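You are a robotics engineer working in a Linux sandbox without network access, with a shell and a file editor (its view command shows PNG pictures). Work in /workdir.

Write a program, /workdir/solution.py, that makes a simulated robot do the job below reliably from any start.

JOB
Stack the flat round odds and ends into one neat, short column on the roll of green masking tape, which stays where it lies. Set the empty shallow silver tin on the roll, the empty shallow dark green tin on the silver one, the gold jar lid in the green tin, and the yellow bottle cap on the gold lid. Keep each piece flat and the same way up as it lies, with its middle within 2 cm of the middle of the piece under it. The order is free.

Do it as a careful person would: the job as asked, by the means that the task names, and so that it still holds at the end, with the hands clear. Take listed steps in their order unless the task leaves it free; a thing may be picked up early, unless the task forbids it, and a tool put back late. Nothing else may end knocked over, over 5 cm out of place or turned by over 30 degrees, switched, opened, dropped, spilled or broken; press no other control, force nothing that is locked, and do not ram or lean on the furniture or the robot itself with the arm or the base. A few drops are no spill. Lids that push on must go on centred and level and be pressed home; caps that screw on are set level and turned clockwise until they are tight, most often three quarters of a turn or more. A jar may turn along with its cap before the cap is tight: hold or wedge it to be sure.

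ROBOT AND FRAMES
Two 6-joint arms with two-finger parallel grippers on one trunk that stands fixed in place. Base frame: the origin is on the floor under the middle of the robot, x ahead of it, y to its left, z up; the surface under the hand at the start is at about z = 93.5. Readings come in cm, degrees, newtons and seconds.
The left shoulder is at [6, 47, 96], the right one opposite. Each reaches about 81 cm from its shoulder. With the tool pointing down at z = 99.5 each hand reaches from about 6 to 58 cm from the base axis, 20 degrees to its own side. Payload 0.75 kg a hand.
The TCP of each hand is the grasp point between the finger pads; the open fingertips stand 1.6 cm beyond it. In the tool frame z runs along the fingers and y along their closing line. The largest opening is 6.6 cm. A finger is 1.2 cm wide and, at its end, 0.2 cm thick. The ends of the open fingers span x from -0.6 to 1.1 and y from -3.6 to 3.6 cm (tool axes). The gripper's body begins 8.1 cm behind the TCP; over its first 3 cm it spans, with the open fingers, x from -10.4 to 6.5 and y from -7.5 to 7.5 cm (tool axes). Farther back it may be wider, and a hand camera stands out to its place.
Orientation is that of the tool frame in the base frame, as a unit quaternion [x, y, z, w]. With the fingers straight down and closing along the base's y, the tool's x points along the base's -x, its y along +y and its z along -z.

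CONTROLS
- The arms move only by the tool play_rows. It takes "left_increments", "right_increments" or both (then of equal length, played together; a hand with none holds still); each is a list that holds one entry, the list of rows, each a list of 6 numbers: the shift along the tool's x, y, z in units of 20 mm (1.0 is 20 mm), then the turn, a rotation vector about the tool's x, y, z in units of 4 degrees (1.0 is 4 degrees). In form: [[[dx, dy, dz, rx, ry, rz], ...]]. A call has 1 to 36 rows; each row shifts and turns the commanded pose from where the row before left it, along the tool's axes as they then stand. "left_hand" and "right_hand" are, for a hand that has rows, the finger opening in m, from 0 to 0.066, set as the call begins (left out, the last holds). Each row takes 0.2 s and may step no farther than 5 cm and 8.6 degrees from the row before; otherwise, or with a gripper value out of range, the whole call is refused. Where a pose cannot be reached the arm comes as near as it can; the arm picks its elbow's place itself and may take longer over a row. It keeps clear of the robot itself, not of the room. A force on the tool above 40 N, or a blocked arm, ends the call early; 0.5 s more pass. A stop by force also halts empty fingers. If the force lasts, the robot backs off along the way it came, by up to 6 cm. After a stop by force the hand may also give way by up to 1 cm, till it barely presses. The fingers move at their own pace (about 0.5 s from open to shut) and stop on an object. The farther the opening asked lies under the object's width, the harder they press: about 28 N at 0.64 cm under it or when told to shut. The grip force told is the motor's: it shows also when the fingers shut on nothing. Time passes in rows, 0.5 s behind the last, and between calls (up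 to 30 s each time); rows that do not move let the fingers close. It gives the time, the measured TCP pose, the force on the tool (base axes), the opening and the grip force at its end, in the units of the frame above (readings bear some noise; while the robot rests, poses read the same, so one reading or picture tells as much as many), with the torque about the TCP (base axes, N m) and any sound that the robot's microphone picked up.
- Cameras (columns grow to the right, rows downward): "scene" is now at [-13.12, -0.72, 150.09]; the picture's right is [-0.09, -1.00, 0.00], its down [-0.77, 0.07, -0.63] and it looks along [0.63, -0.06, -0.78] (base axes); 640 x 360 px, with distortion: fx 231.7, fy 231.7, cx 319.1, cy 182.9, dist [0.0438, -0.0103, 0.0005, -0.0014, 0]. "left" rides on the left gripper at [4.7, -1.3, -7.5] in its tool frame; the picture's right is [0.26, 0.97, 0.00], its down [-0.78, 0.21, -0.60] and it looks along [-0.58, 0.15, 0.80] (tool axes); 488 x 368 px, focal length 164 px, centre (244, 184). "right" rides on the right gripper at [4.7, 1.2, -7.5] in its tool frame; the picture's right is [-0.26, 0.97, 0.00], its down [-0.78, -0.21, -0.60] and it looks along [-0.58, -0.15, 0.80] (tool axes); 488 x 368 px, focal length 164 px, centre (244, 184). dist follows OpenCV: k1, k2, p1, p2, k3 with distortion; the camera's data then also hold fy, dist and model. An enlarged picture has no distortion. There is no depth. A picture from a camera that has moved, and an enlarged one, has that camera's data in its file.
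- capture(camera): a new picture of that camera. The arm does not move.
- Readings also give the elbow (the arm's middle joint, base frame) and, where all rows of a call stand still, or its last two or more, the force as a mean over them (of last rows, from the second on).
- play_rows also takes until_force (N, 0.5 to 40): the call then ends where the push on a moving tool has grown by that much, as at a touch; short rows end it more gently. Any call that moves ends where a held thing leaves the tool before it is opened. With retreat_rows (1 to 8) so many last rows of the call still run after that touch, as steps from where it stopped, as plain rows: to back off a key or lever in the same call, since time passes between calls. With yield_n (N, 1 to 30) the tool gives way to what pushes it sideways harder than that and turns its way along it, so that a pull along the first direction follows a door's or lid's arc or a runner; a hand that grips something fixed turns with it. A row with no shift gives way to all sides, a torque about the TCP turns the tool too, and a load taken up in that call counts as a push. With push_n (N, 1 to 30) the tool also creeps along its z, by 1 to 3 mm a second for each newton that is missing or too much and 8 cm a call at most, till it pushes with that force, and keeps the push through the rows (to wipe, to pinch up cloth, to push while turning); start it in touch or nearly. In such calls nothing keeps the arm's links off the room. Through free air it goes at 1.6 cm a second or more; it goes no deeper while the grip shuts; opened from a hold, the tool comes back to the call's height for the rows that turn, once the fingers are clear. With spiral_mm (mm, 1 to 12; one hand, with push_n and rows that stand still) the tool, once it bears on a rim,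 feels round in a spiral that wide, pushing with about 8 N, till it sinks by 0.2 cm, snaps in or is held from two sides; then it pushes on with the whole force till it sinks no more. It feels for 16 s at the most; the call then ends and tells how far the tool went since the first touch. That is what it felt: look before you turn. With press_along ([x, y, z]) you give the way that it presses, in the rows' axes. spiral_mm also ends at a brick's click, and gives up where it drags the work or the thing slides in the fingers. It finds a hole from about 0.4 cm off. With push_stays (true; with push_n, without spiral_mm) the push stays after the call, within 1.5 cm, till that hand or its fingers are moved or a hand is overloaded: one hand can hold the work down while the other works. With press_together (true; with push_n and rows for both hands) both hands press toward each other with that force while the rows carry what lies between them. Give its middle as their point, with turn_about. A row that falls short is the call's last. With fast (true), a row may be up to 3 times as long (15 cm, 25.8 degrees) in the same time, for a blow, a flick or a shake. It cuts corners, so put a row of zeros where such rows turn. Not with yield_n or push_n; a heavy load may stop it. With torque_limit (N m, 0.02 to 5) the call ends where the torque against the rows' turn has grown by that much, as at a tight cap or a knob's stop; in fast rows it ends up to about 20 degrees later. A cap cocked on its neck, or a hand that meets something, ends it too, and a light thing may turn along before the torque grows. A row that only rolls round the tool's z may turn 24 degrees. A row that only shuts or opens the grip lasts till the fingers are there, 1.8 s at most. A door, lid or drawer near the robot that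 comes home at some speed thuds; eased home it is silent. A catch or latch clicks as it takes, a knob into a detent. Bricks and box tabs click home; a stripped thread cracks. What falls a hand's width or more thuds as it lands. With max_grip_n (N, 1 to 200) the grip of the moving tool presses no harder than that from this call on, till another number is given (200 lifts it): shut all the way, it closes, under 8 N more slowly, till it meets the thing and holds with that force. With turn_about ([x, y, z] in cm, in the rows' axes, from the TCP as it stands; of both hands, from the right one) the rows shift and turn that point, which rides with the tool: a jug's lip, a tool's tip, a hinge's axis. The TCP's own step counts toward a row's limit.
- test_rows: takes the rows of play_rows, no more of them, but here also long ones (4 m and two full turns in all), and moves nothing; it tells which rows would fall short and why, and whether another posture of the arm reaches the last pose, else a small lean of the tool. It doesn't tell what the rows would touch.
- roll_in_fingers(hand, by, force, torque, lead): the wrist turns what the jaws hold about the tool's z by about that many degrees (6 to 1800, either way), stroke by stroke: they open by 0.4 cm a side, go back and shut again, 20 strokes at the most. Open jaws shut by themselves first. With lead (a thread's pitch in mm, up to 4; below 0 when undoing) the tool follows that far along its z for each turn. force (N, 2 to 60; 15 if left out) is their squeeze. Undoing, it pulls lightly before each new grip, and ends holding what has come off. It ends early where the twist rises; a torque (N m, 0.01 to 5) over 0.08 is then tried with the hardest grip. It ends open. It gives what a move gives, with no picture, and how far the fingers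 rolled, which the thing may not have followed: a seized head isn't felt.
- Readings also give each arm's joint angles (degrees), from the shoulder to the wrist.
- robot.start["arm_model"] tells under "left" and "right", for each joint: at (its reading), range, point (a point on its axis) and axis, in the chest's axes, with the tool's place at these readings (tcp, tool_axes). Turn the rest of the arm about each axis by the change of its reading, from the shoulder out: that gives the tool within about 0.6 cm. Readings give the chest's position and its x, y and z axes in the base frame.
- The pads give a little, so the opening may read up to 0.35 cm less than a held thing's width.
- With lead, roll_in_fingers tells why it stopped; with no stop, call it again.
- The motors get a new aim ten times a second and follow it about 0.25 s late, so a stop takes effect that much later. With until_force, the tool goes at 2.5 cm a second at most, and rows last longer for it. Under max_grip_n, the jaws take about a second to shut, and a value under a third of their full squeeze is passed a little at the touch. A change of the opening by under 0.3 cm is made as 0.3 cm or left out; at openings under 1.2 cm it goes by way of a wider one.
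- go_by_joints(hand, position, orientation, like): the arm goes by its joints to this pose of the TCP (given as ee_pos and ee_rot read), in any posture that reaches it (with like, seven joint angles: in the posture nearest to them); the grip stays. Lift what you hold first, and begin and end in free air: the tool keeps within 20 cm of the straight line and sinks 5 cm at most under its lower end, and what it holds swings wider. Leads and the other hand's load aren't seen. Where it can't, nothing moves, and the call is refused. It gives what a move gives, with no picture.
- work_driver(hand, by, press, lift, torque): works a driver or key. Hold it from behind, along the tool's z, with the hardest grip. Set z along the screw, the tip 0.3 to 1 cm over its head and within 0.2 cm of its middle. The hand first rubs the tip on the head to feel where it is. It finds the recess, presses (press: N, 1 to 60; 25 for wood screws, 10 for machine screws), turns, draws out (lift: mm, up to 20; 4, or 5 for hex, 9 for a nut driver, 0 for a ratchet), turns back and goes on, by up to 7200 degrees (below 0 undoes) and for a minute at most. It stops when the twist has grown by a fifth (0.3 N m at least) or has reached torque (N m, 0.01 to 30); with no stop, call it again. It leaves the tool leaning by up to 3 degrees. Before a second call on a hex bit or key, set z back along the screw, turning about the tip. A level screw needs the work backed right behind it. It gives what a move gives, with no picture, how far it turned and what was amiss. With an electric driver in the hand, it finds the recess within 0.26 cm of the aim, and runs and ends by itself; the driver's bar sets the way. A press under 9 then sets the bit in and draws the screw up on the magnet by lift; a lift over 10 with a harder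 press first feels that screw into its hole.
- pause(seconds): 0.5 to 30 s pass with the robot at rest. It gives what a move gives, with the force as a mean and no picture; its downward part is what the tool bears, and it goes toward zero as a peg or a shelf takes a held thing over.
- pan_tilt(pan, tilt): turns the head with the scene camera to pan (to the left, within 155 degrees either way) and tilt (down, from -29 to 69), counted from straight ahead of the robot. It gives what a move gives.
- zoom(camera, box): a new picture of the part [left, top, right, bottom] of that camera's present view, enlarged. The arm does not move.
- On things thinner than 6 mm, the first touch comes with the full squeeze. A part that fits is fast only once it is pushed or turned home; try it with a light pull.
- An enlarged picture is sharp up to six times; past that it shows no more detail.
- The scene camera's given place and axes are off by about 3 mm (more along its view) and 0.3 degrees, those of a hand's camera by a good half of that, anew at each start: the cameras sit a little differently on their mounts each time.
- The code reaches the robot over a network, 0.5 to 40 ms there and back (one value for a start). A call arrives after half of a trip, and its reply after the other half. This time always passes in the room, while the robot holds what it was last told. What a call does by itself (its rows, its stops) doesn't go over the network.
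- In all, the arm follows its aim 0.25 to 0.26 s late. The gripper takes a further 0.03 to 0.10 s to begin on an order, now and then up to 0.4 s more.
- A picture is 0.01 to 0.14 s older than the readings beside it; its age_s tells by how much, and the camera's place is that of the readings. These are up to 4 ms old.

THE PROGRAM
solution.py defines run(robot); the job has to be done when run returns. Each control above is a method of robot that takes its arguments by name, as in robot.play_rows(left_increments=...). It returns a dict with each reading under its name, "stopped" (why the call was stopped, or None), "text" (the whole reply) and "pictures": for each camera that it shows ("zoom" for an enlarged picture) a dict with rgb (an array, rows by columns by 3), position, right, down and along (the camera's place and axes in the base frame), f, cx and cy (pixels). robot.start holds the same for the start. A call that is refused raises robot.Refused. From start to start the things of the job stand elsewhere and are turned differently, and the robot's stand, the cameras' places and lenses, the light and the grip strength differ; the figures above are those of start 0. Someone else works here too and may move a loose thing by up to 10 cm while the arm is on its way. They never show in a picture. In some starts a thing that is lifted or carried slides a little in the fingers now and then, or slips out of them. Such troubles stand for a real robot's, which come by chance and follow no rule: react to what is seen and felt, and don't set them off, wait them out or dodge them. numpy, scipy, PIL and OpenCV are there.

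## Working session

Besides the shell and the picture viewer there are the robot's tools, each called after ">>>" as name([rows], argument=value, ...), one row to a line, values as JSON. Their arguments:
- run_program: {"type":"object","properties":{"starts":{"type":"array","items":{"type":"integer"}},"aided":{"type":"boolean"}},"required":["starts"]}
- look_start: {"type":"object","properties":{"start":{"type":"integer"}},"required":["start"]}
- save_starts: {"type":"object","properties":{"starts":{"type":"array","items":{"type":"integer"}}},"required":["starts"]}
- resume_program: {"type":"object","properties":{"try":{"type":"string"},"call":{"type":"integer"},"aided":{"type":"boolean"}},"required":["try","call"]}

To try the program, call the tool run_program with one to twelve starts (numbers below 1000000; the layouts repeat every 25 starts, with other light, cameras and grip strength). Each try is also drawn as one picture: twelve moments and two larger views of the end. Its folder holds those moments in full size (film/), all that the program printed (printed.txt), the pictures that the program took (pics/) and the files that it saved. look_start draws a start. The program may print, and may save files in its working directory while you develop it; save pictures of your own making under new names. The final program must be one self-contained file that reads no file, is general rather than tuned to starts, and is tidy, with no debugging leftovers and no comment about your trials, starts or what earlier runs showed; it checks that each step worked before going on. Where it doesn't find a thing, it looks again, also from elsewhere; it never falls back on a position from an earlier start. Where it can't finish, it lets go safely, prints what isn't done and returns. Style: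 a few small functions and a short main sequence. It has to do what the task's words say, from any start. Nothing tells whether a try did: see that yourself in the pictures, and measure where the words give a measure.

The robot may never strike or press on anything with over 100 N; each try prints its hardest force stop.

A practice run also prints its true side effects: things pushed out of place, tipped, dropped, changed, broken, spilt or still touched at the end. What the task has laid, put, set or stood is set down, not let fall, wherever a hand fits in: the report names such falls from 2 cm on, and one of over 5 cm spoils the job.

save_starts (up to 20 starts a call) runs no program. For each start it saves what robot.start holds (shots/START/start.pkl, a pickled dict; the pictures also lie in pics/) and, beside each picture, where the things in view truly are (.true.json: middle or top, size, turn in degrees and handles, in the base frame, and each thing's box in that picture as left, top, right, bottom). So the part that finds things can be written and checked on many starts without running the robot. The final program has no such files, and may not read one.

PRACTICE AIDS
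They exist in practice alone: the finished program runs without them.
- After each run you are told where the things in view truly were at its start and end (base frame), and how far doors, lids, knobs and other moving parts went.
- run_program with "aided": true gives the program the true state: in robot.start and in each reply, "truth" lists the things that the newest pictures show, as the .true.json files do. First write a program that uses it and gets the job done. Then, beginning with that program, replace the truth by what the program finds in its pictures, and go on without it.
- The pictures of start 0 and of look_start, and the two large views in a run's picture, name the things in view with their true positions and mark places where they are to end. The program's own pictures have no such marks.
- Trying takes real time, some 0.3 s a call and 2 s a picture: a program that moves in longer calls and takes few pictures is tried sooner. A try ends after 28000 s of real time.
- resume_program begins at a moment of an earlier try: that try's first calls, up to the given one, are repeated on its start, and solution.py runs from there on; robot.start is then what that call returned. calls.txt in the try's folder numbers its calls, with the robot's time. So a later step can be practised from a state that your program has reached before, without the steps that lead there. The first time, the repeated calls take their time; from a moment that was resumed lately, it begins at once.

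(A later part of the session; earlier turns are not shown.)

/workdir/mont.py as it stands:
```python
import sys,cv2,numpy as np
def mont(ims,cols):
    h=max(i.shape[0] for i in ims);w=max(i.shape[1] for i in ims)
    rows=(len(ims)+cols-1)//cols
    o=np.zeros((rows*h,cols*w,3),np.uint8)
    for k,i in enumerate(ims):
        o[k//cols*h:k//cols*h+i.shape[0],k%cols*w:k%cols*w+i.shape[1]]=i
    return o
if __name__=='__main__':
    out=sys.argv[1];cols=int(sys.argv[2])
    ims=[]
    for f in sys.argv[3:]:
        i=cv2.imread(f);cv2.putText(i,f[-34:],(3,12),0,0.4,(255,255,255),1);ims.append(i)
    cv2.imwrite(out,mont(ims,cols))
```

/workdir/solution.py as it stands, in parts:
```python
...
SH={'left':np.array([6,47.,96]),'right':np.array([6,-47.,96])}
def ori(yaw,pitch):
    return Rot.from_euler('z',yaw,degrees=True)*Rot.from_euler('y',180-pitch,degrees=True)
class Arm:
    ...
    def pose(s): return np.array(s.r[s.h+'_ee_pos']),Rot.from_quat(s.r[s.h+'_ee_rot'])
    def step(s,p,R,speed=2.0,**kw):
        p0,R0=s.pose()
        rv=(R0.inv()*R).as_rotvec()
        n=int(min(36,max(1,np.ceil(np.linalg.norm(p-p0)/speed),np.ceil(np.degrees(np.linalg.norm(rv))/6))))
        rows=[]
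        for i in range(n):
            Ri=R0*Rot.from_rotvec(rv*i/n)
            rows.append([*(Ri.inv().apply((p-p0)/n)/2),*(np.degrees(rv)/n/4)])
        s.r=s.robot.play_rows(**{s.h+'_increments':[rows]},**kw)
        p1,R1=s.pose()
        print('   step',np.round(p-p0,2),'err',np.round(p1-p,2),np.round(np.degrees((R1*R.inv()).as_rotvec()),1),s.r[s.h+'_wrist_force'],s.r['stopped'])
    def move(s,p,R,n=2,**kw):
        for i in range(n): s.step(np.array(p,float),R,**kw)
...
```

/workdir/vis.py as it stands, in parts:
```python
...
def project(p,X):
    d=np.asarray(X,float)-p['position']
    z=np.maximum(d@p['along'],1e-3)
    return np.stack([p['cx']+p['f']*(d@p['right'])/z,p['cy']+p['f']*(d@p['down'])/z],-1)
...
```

View /workdir/view/a.png

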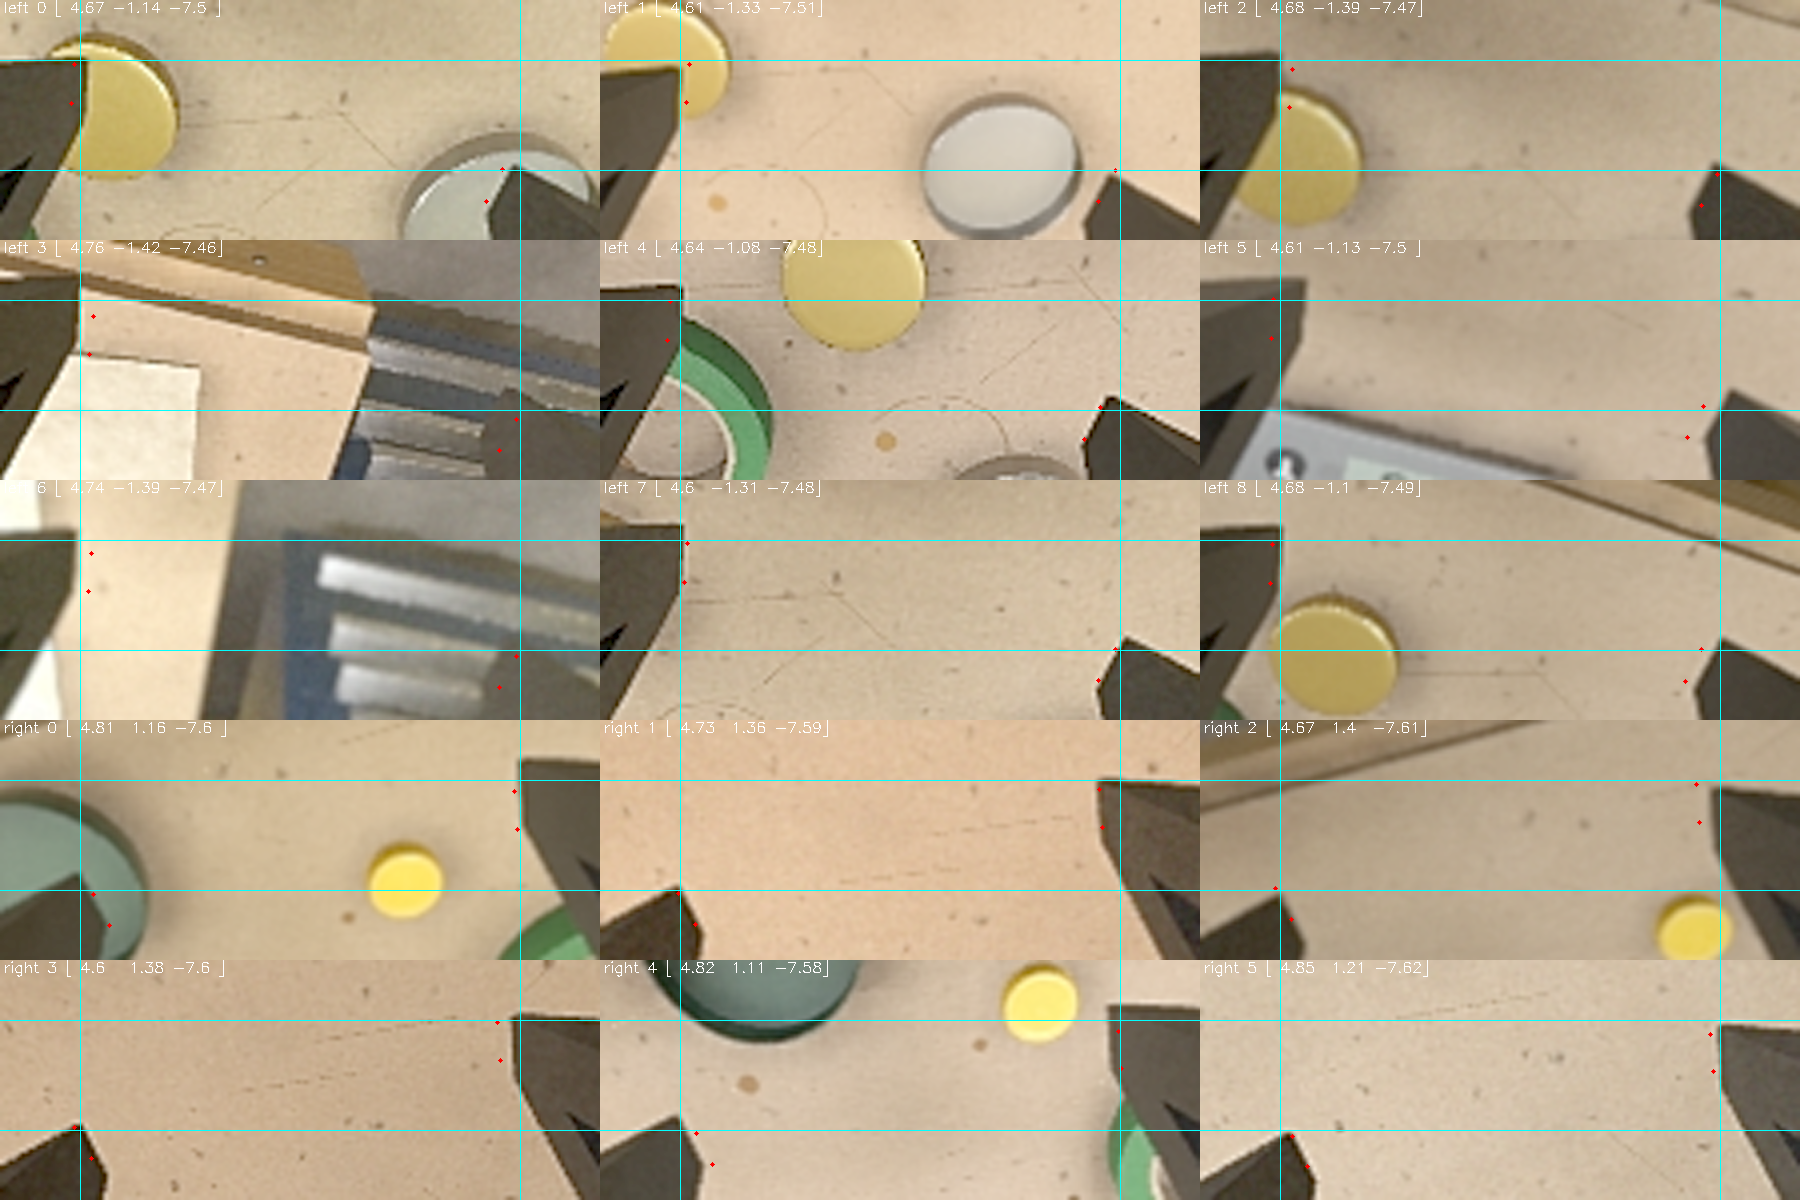

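View /workdir/view/f21.png

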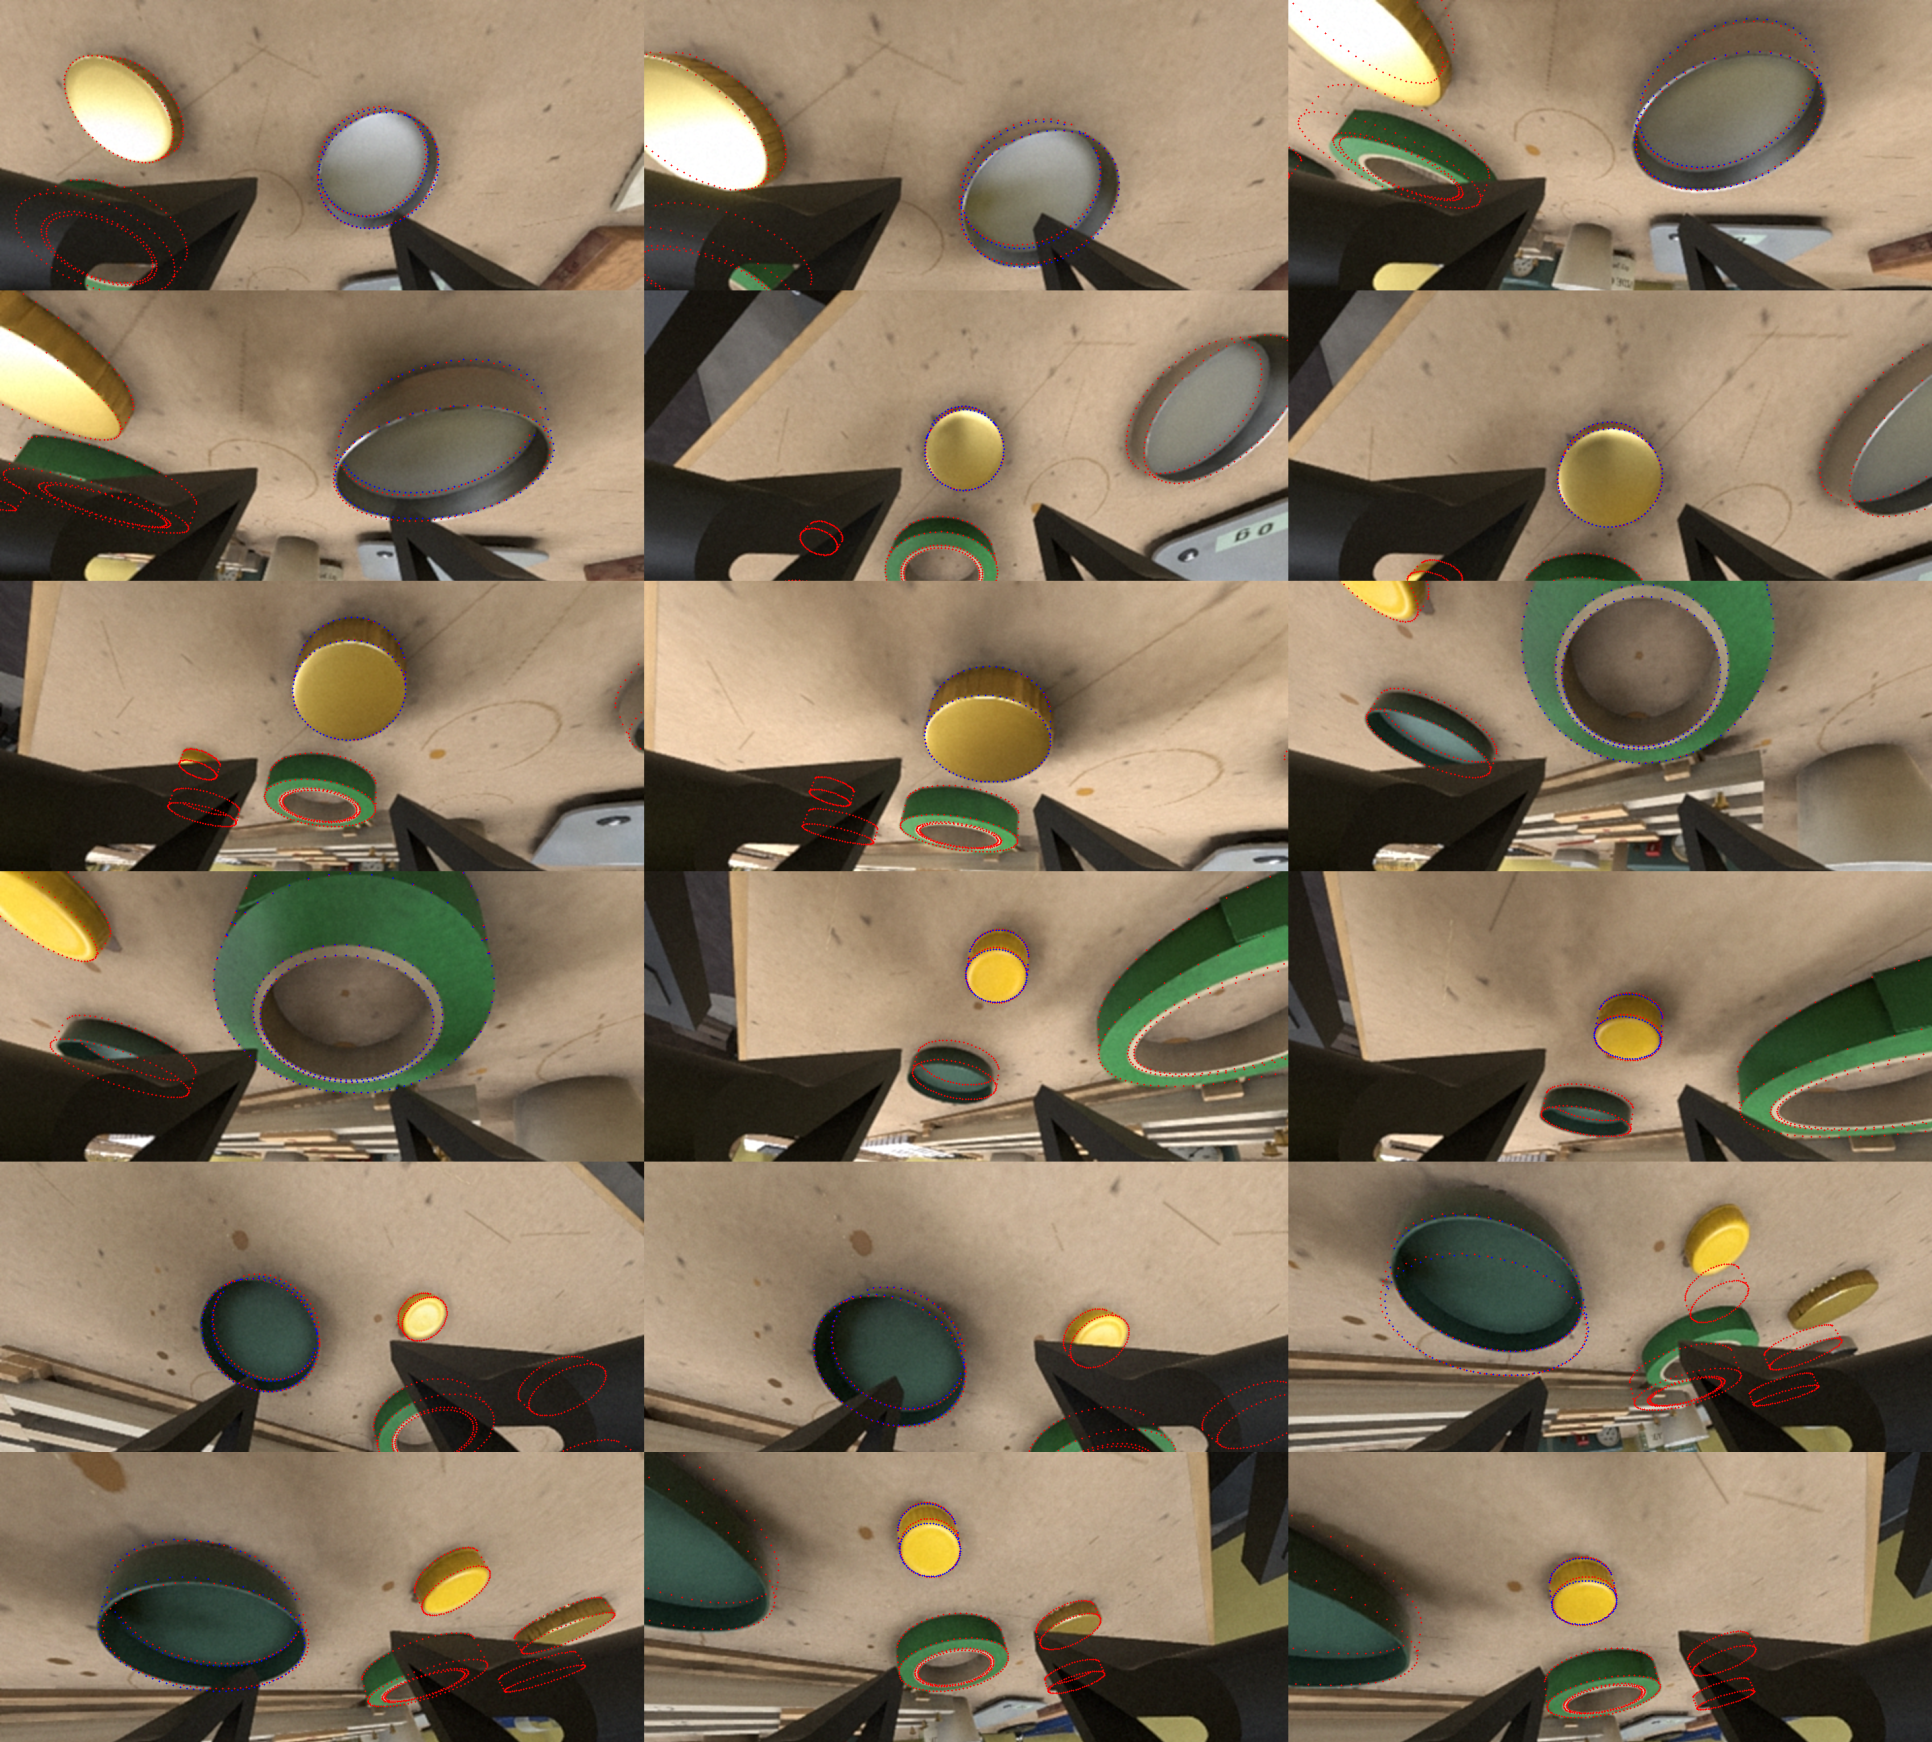

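```bash
cd /workdir; python3 - <<'E'
s=open('solution.py').read()
s=s[:s.index("    log=[]")].replace("        print('   step'","        if 0: print('   step'")
s+='''    log=[]
    def proj(p,X):
        d=np.asarray(X)-p['position']; z=d@p['along']
        return p['cx']+p['f']*(d@p['right'])/z, p['cy']+p['f']*(d@p['down'])/z
    a=A['left']
    def shot(tag,h,box=None):
        p=robot.capture(camera=h)['pictures'][h] if box is None else robot.zoom(camera=h,box=box)['pictures']['zoom']
        log.append((tag,h,p,{k:v for k,v in A[h].r.items() if k not in('pictures','truth')}))
        return p
    for h,names in [('left',['silver','lid']),('right',['green','cap'])]:
        a=A[h]
        for n in names:
            c=T[n]; d=c-SH[h]; yaw=np.degrees(np.arctan2(d[1],d[0]))
            R=ori(yaw,55)
            for back,hz in ((4,4.5),):
                tgt=np.array([c[0],c[1],93.5+hz])-back*d/np.linalg.norm(d)
                a.move(tgt+[0,0,5],R,n=1); a.move(tgt+[0,0,1],R,n=2)
                p=shot(n,h); u,v=proj(p,c); w={'cap':32,'lid':50}.get(n,70)
                shot(n,h,[int(u-w),int(v-w*.75),int(u+w),int(v+w*.75)])
                p0,_=a.pose(); a.move(p0+[0,0,6],R,n=1)
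        a.r=robot.go_by_joints(hand=h,position=[30,SH[h][1],118],orientation=list(ori(0,0).as_quat()))
    for h in A:
        a=A[h]; sg=1 if h=='left' else -1
        a.r=robot.go_by_joints(hand=h,position=[36,sg*30,106],orientation=list(ori(-sg*30,-25).as_quat()))
        for w in (0.066,0.04,0.02,0.0):
            a.r=robot.play_rows(**{h+'_increments':[[[0]*6]*3],h+'_hand':w}); print(a.r[h+'_grip_width'],a.r[h+'_grip_force'])
            shot('fingers',h)
        a.r=robot.play_rows(**{h+'_increments':[[[0]*6]*3],h+'_hand':.04})
    A['right'].r=robot.go_by_joints(hand='right',position=[30,-47,118],orientation=list(ori(0,0).as_quat()))
    a=A['left']; p=robot.capture(camera='scene')['pictures']['scene']
    for yaw in (0,-90):
        R=Rot.from_euler('y',45,degrees=True)*Rot.from_euler('z',yaw,degrees=True)*Rot.from_euler('y',180,degrees=True) if 0 else ori(yaw,0)
        a.r=robot.go_by_joints(hand='left',position=[22,10,112],orientation=list(R.as_quat()))
        u,v=proj(p,(22,10,115));w=34
        z=robot.zoom(camera='scene',box=[int(u-w*1.4),int(v-w),int(u+w*1.4),int(v+w)]); log.append(('grip','left',z['pictures']['zoom'],{k:v for k,v in a.r.items() if k not in('pictures','truth')}))
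    pickle.dump((T,log),open('log.pkl','wb'))
'''
open('solution.py','w').write(s)
E
```

```text
(no output)
```

>>> run_program(starts=[4], aided=true)

```text
start 4: the program ran to its end; ended at 54 s after 56 calls; force stops 0; side effects: none; picture: runs/005_start4/film.png
truly, at the start (base frame, cm): tin of key leads middle [44.5, 18.9, 94.5], turned 81.0 degrees; masking tape middle [42.0, 0.0, 94.7], turned -90.0 degrees; green tin middle [27.1, -18.5, 94.5], turned 85.0 degrees; lid middle [33.0, 8.0, 94.2], turned -90.0 degrees; lid middle [33.0, -8.0, 94.1], turned -90.0 degrees; loose bare key middle [50.5, -17.3, 97.3], turned -90.0 degrees; loose bare key middle [53.8, -17.3, 97.3], turned -90.0 degrees; mixing cup middle [57.0, 11.0, 97.8], turned -90.0 degrees; kitchen scale tare button middle [53.4, 22.5, 95.4], slid to -0.0 (shut 0.0, open 0.2); key cradle middle [53.8, -18.5, 95.1], turned -90.0 degrees; loose bare key middle [57.1, -17.3, 97.3], turned -90.0 degrees; glue pot switch middle [61.4, -6.7, 98.2], turned to -14.0 degrees (shut -14.0, open 14.0); kitchen scale middle [62.0, 28.0, 94.4], turned -90.0 degrees
truly, at the end (base frame, cm): tin of key leads middle [44.5, 18.9, 94.5], turned 81.0 degrees; masking tape middle [42.0, 0.0, 94.7], turned -90.0 degrees; green tin middle [27.1, -18.5, 94.5], turned 85.0 degrees; lid middle [33.0, 8.0, 94.2], turned -90.0 degrees; lid middle [33.0, -8.0, 94.1], turned -90.0 degrees; white keytop middle [60.0, -50.0, 95.6], turned -90.0 degrees; white keytop middle [60.0, -53.5, 95.6], turned -90.0 degrees; white keytop middle [60.0, -57.0, 95.6], turned -90.0 degrees; kitchen scale tare button middle [53.4, 22.5, 95.4], slid to -0.0 (shut 0.0, open 0.2); mixing cup middle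 [57.0, 11.0, 97.8], turned -90.0 degrees; white keytop middle [60.0, -60.5, 95.6], turned -90.0 degrees; white keytop middle [60.0, -64.0, 95.6], turned -90.0 degrees; white keytop middle [60.0, -67.5, 95.6], turned -90.0 degrees; loose bare key middle [50.5, -17.3, 97.3], turned -90.0 degrees; keytop rack middle [59.7, -64.0, 95.0], turned -90.0 degrees; white keytop middle [60.0, -71.0, 95.6], turned -90.0 degrees
truly, parts that move: kitchen scale tare button slides from 0 (shut) to 2 (open) mm: -0 at the start, -0 to -0 on the way, -0 at the end; glue pot switch turns from -14 (shut) to 14 (open) degrees: -14 at the start, -14 to -14 on the way, -14 at the end; jacket thermometer needle turns from 0 (shut) to 270 (open) degrees: 0 at the start, 0 to 0 on the way, 0 at the end
6.6 0.1
3.99 0.0
2.01 0.1
0.0 25.1
6.6 0.2
3.99 0.1
2.01 0.1
0.0 26.1
```

```bash
cd /workdir; python3 - <<'E'
import pickle,cv2,numpy as np
from mont import mont
T,log=pickle.load(open('runs/005_start4/log.pkl','rb'))
g=lambda e:(255*(e[2]['rgb'][...,::-1]/255.)**.7).astype(np.uint8)
print([(e[0],e[2]['rgb'].shape,e[2]['f']) for e in log])
cv2.imwrite('view/a.png',mont([g(e) for e in log[1:8:2]+log[8:12]+log[-2:]],3))
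E
```

```text
[('silver', (368, 488, 3), 164.5), ('silver', (368, 488, 3), 573.3), ('lid', (368, 488, 3), 164.5), ('lid', (368, 488, 3), 802.6), ('green', (368, 488, 3), 164.5), ('green', (368, 488, 3), 573.3), ('cap', (368, 488, 3), 164.5), ('cap', (368, 488, 3), 1254.1), ('fingers', (368, 488, 3), 164.5), ('fingers', (368, 488, 3), 164.5), ('fingers', (368, 488, 3), 164.5), ('fingers', (368, 488, 3), 164.5), ('fingers', (368, 488, 3), 164.5), ('fingers', (368, 488, 3), 164.5), ('fingers', (368, 488, 3), 164.5), ('fingers', (368, 488, 3), 164.5), ('grip', (358, 640, 3), 1264.6), ('grip', (358, 640, 3), 1264.6)]
```

View /workdir/view/a.png

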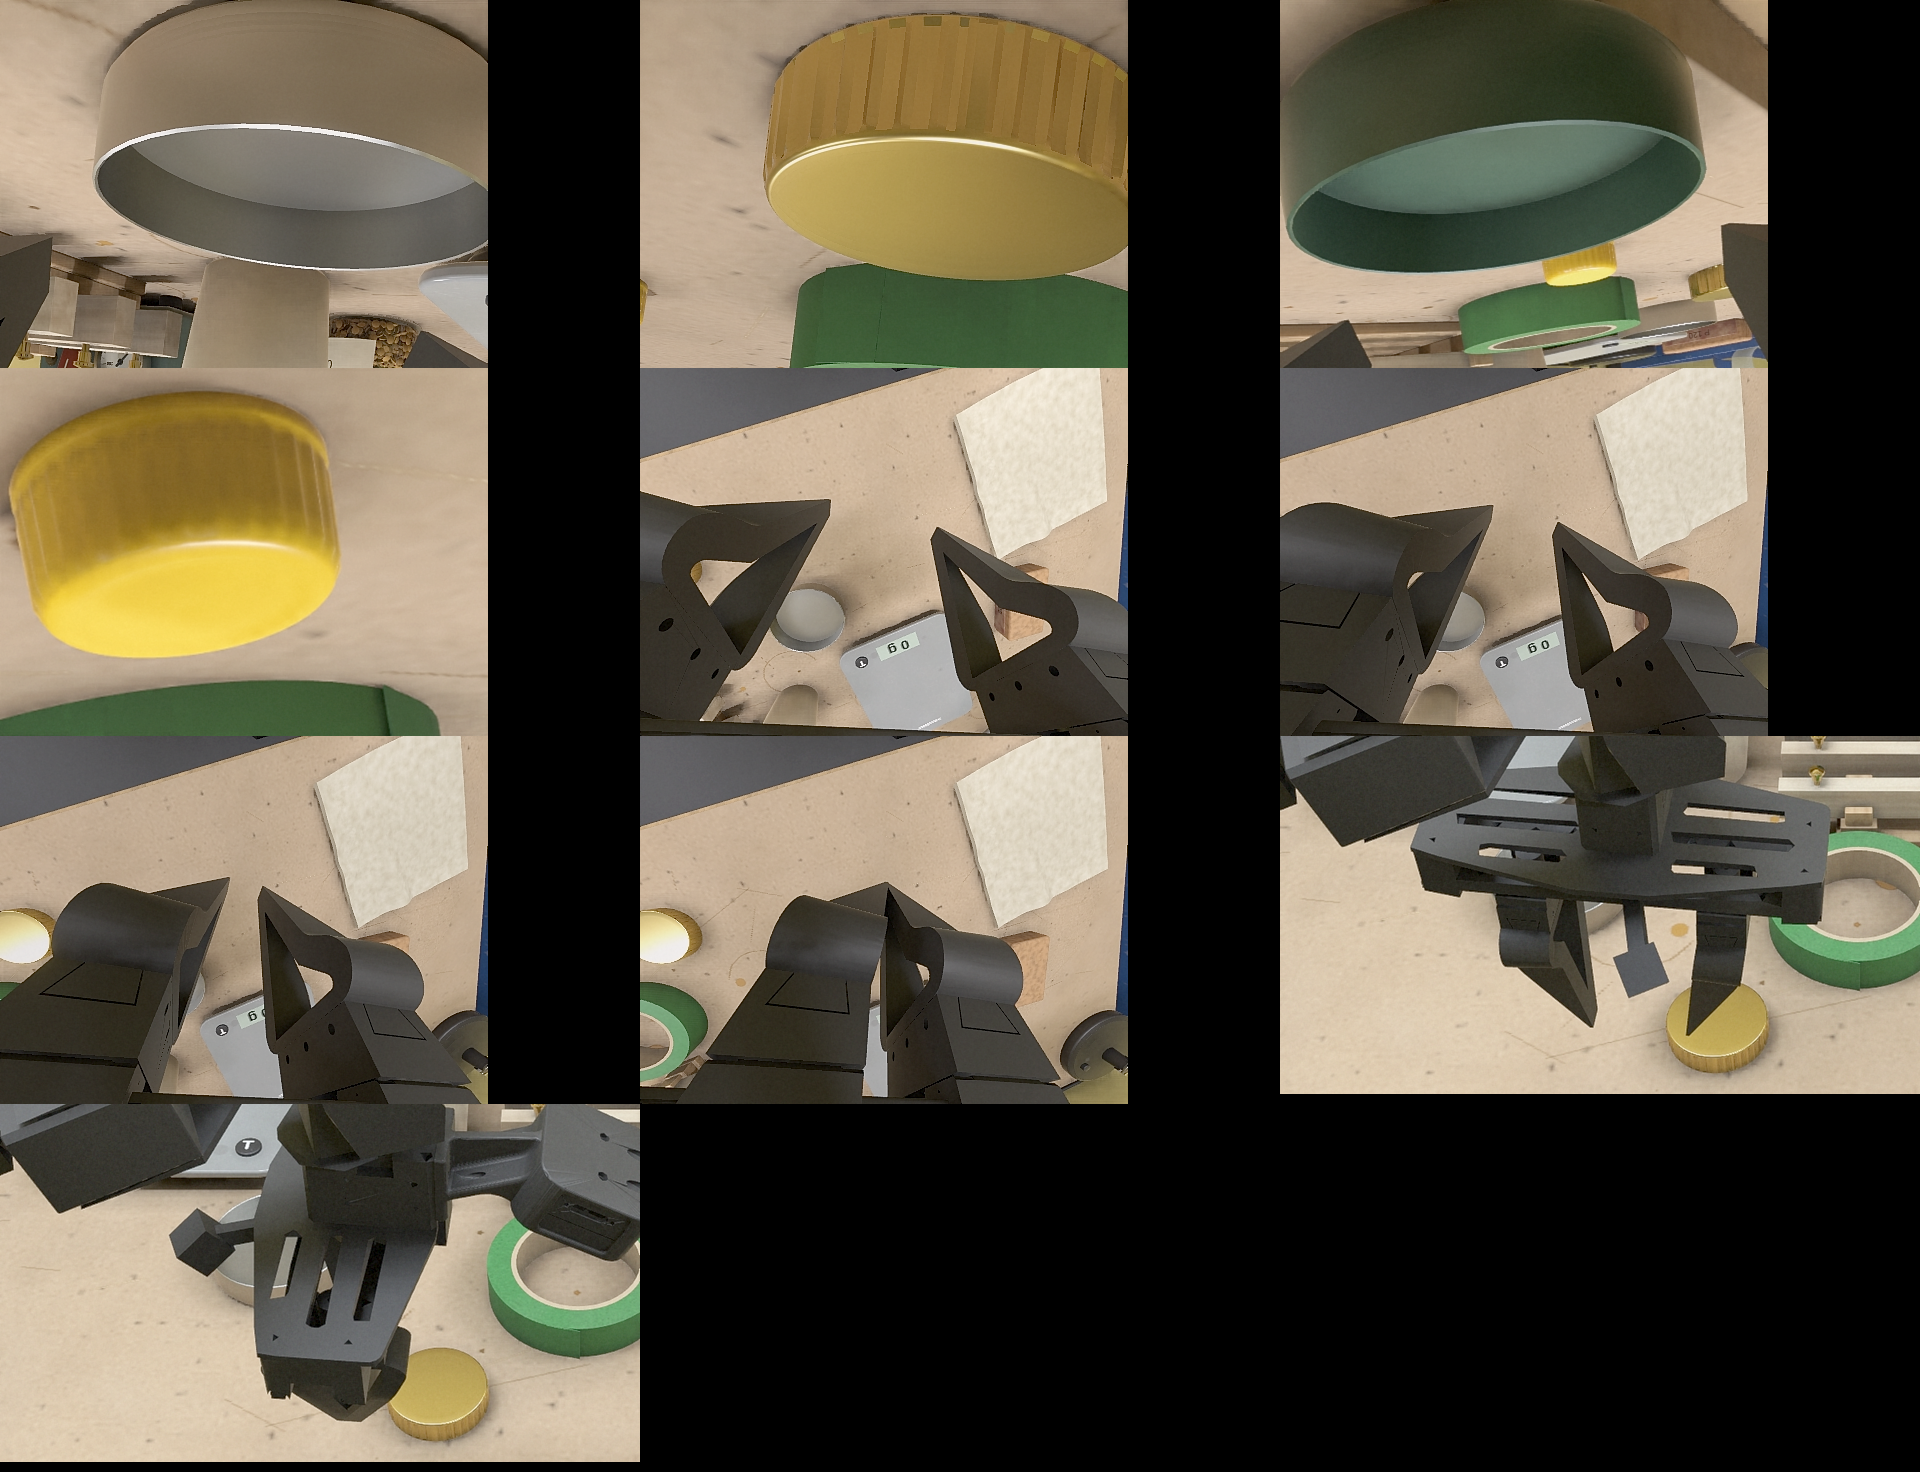

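```bash
cd /workdir; python3 - <<'E'
import pickle,cv2,numpy as np
from mont import mont
T,log=pickle.load(open('runs/005_start4/log.pkl','rb'))
def crop(e,x0,y0,w=240,h=220,s=4):
    im=(255*(e[2]['rgb'][y0:y0+h,x0:x0+w,::-1]/255.)**.55).astype(np.uint8)
    im=cv2.resize(im,None,fx=s,fy=s,interpolation=cv2.INTER_CUBIC)
    for x in range(0,w,20): cv2.line(im,(x*s,0),(x*s,h*s),(255,200,0),1); cv2.putText(im,str(x0+x),(x*s+2,12),0,.45,(0,0,255),1)
    for y in range(0,h,20): cv2.line(im,(0,y*s),(w*s,y*s),(255,200,0),1); cv2.putText(im,str(y0+y),(2,y*s+12),0,.45,(0,0,255),1)
    return im
cv2.imwrite('view/a.png',mont([crop(log[8],0,120),crop(log[8],240,120),crop(log[10],0,120),crop(log[10],240,120)],2))
E
```

```text
(no output)
```

View /workdir/view/a.png

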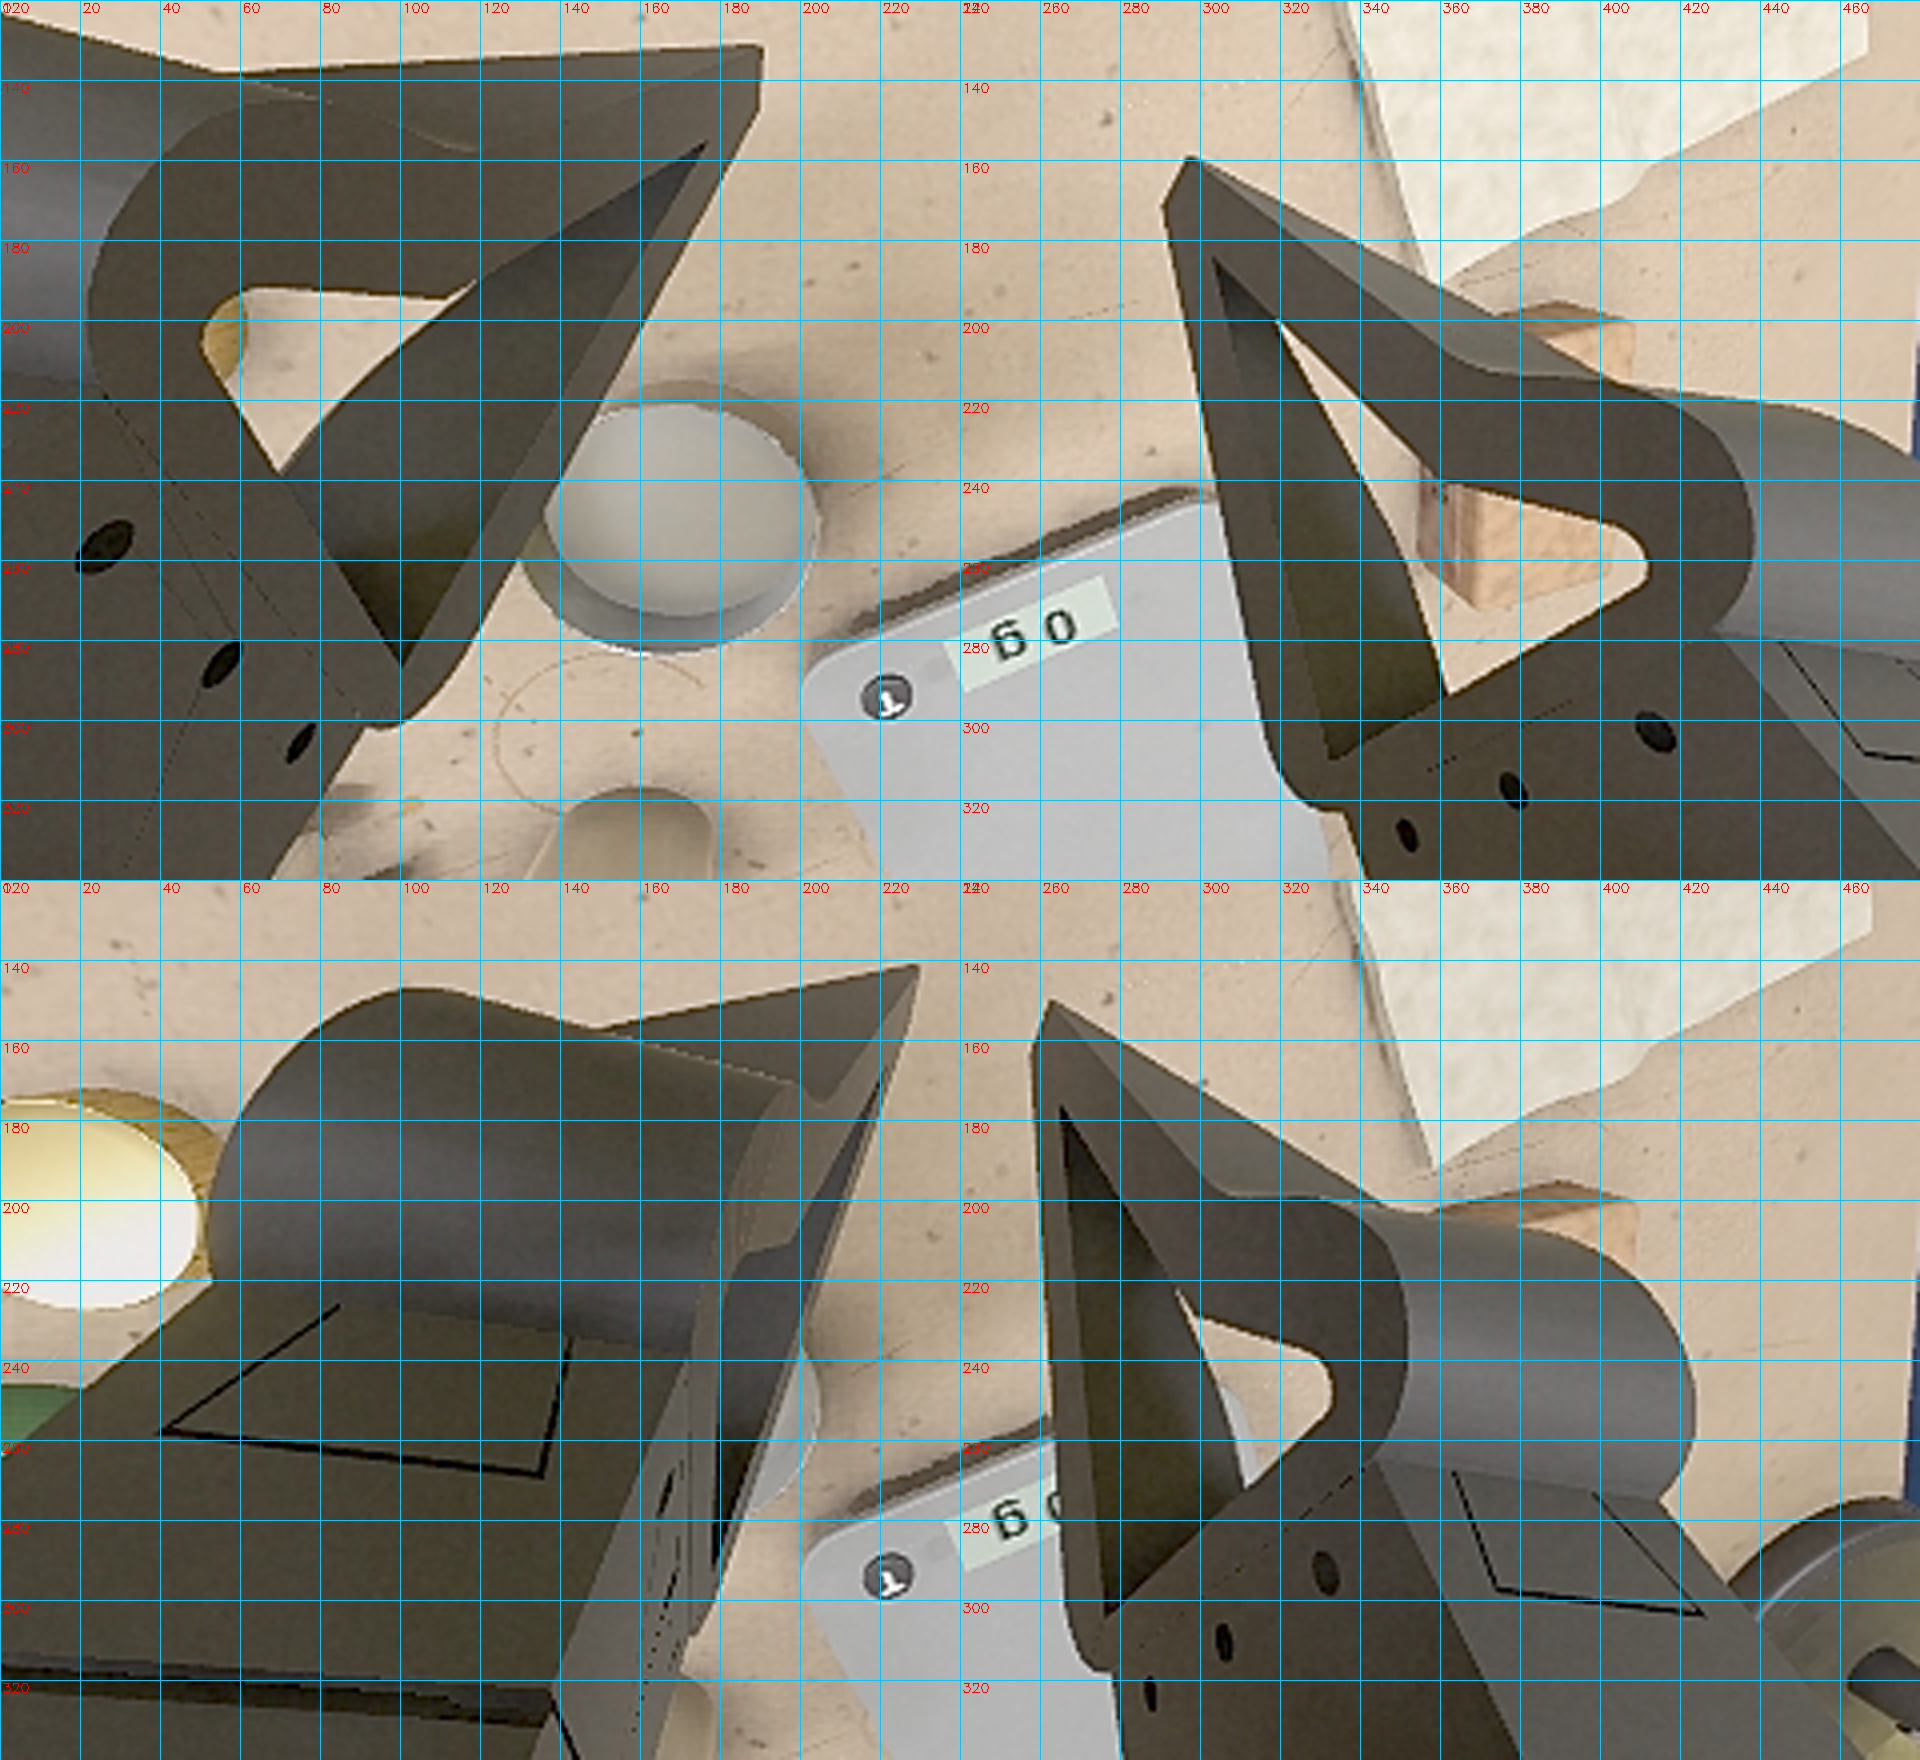

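```bash
cd /workdir; cat > t3.py <<'E'
import pickle,numpy as np
from scipy.optimize import least_squares
from vis import *
np.set_printoptions(precision=2,suppress=True,linewidth=200)
T,log=pickle.load(open('runs/005_start4/log.pkl','rb'))
_,h,p,r=log[8]
R=Rot.from_quat(r['left_ee_rot']);t=np.array(r['left_ee_pos'])
cam=dict(p,position=R.inv().apply(p['position']-t),**{k:R.inv().apply(p[k]) for k in('right','down','along')})
print(cam['position'])
V=[(-1,3.3),(1,3.3),(-1,1.005),(1,1.005)]
obs=dict(A=[(190.5,131.3),(297,159),(229.6,141.2),(262.7,149.8)],B=[(190,147),(290.3,171.5),None,(257.7,162)],
C=[(177,155.3),(303,184),None,(265,176)],D=[(100.5,286.7),(332.3,310),(178.5,292),(277,304)],
E=[(26,256.5),(413.7,303),(167,272),(331.3,293)],F=[(55.5,286),(378.3,317.7),(167.5,297),(306,310.5)],G=[(75,305.5),(351.5,328.7),None,(287.5,323.5)],
H=[(119,157.5),(370,212.5),(206,175),(307,198)],J=[(91,302),(335,323),(173,308),(277.5,318)],K=[(25.5,218),(428,277.5),(172,237),(344,265)])
def C(x):
    Rm=Rot.from_rotvec(x[3:6]); return dict(cam,position=cam['position']+x[:3],**{k:Rm.apply(cam[k]) for k in('right','down','along')})
def pr(c,X,v): return project(c,[X[0],v[0]*(X[1]+v[1]),X[2]])
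def res(x):
    c=C(x);o=[x[:3]/.15,x[3:6]/np.radians(.3)]
    for i,(k,ob) in enumerate(obs.items()):
        for v,q in zip(V,ob):
            if q: o.append((pr(c,x[6+3*i:9+3*i],v)-q)/.5)
    return np.concatenate(o)
s=least_squares(res,np.zeros(6+3*len(obs)),loss='soft_l1');x=s.x
print(x[:3],np.degrees(x[3:6]),np.abs(s.fun).max())
for i,k in enumerate(obs): print(k,x[6+3*i:9+3*i])
c=C(x)
def line(ls,zs):
    for z in zs:
        def rs(X):
            o=[]
            for v,l in zip(V,ls):
                if l is None: continue
                a,b=np.array(l[0]),np.array(l[1]);n=np.array([b[1]-a[1],a[0]-b[0]]);n=n/np.linalg.norm(n)
                o.append((pr(c,[X[0],X[1],z],v)-a)@n)
            return o
        s=least_squares(rs,[0,0]);print(z,s.x,s.fun)
print('outer +x edge');line([((189,131.3),(55,138)),((298,159),(404,215)),((229,141.2),(149,157.5)),((263,149.8),(347,201))],[1.6,1,0,-1,-2,-3])
print('inner -x edge');line([((190,147),(118,279)),((290.3,171.5),(316,303)),((226.5,156),(180,298)),((257.7,162),(266.5,303))],[1.6,1,0,-1,-2,-3])
def back(q,v,y=0):
    d=c['along']+c['right']*(q[0]-244)/164.5+c['down']*(q[1]-184)/164.5
    X=c['position']+d*(v[0]*(v[1]+y)-c['position'][1])/d[1];return X[[0,2]]
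print('bulge',[back(q,V[1]) for q in [(370,212.5),(400,215),(420,222),(432,235),(438,255),(435,270),(428,277.5),(480,340)]])
print('hole',[back(q,V[1]) for q in [(303,184),(360,238),(404,251),(412,262),(406,269),(332,310),(316,303),(322,317),(335,323),(342,340)]])
print('bulge far',[[back(q,V[3],y).round(2) for q in [(385,207),(410,222),(424,252),(415,275)]] for y in (1.6,2,2.4)])
E
python3 t3.py
```

```text
[ 4.74 -1.06 -7.45]
[ 0.   -0.14  0.  ] [-0.07 -0.   -0.23] 4.03251350665937
A [0.81 0.04 1.95]
B [-0.11 -0.01  1.86]
C [0.18 0.2  0.08]
D [-1.68  0.7  -5.3 ]
E [ 1.21  0.79 -5.94]
F [ 0.    0.78 -5.94]
G [-1.19  0.77 -5.94]
H [ 1.96  0.56 -3.61]
J [-1.85  0.75 -5.65]
K [ 1.88  0.8  -5.63]
outer +x edge
1.6 [0.87 0.26] [ 0.07  0.02 -0.02  0.04]
1 [1.   0.51] [ 0.04  0.02 -0.01  0.01]
0 [1.21 0.93] [-0.03  0.02 -0.   -0.05]
-1 [1.42 1.35] [-0.11  0.01  0.01 -0.13]
-2 [1.63 1.77] [-0.22 -0.01  0.02 -0.23]
-3 [1.84 2.19] [-0.36 -0.05  0.05 -0.37]
inner -x edge
1.6 [-0.3   0.06] [-0.2  -0.06  0.06 -0.11]
1 [-0.51  0.11] [-0.18 -0.04  0.04 -0.12]
0 [-0.85  0.21] [-0.15 -0.01  0.01 -0.16]
-1 [-1.19  0.3 ] [-0.12  0.04 -0.02 -0.19]
-2 [-1.53  0.39] [-0.08  0.09 -0.06 -0.24]
-3 [-1.87  0.48] [-0.03  0.15 -0.1  -0.28]
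bulge [array([ 2.25, -4.06]), array([ 2.8 , -4.64]), array([ 2.99, -5.02]), array([ 2.96, -5.34]), array([ 2.77, -5.67]), array([ 2.52, -5.85]), array([ 2.32, -5.9 ]), array([ 2.3 , -6.83])]
hole [array([ 0.38, -0.23]), array([ 1.5 , -4.42]), array([ 2.29, -5.31]), array([ 2.27, -5.56]), array([ 2.06, -5.61]), array([-0.86, -5.58]), array([-1.6 , -5.16]), array([-1.5 , -5.61]), array([-0.93, -5.9 ]), array([-0.88, -6.3 ])]
bulge far [[array([ 2.99, -4.74]), array([ 3.14, -5.29]), array([ 2.94, -5.81]), array([ 2.54, -6.03])], [array([ 2.81, -4.45]), array([ 2.97, -5.07]), array([ 2.75, -5.64]), array([ 2.3 , -5.89])], [array([ 2.63, -4.17]), array([ 2.8 , -4.84]), array([ 2.56, -5.47]), array([ 2.07, -5.74])]]
```

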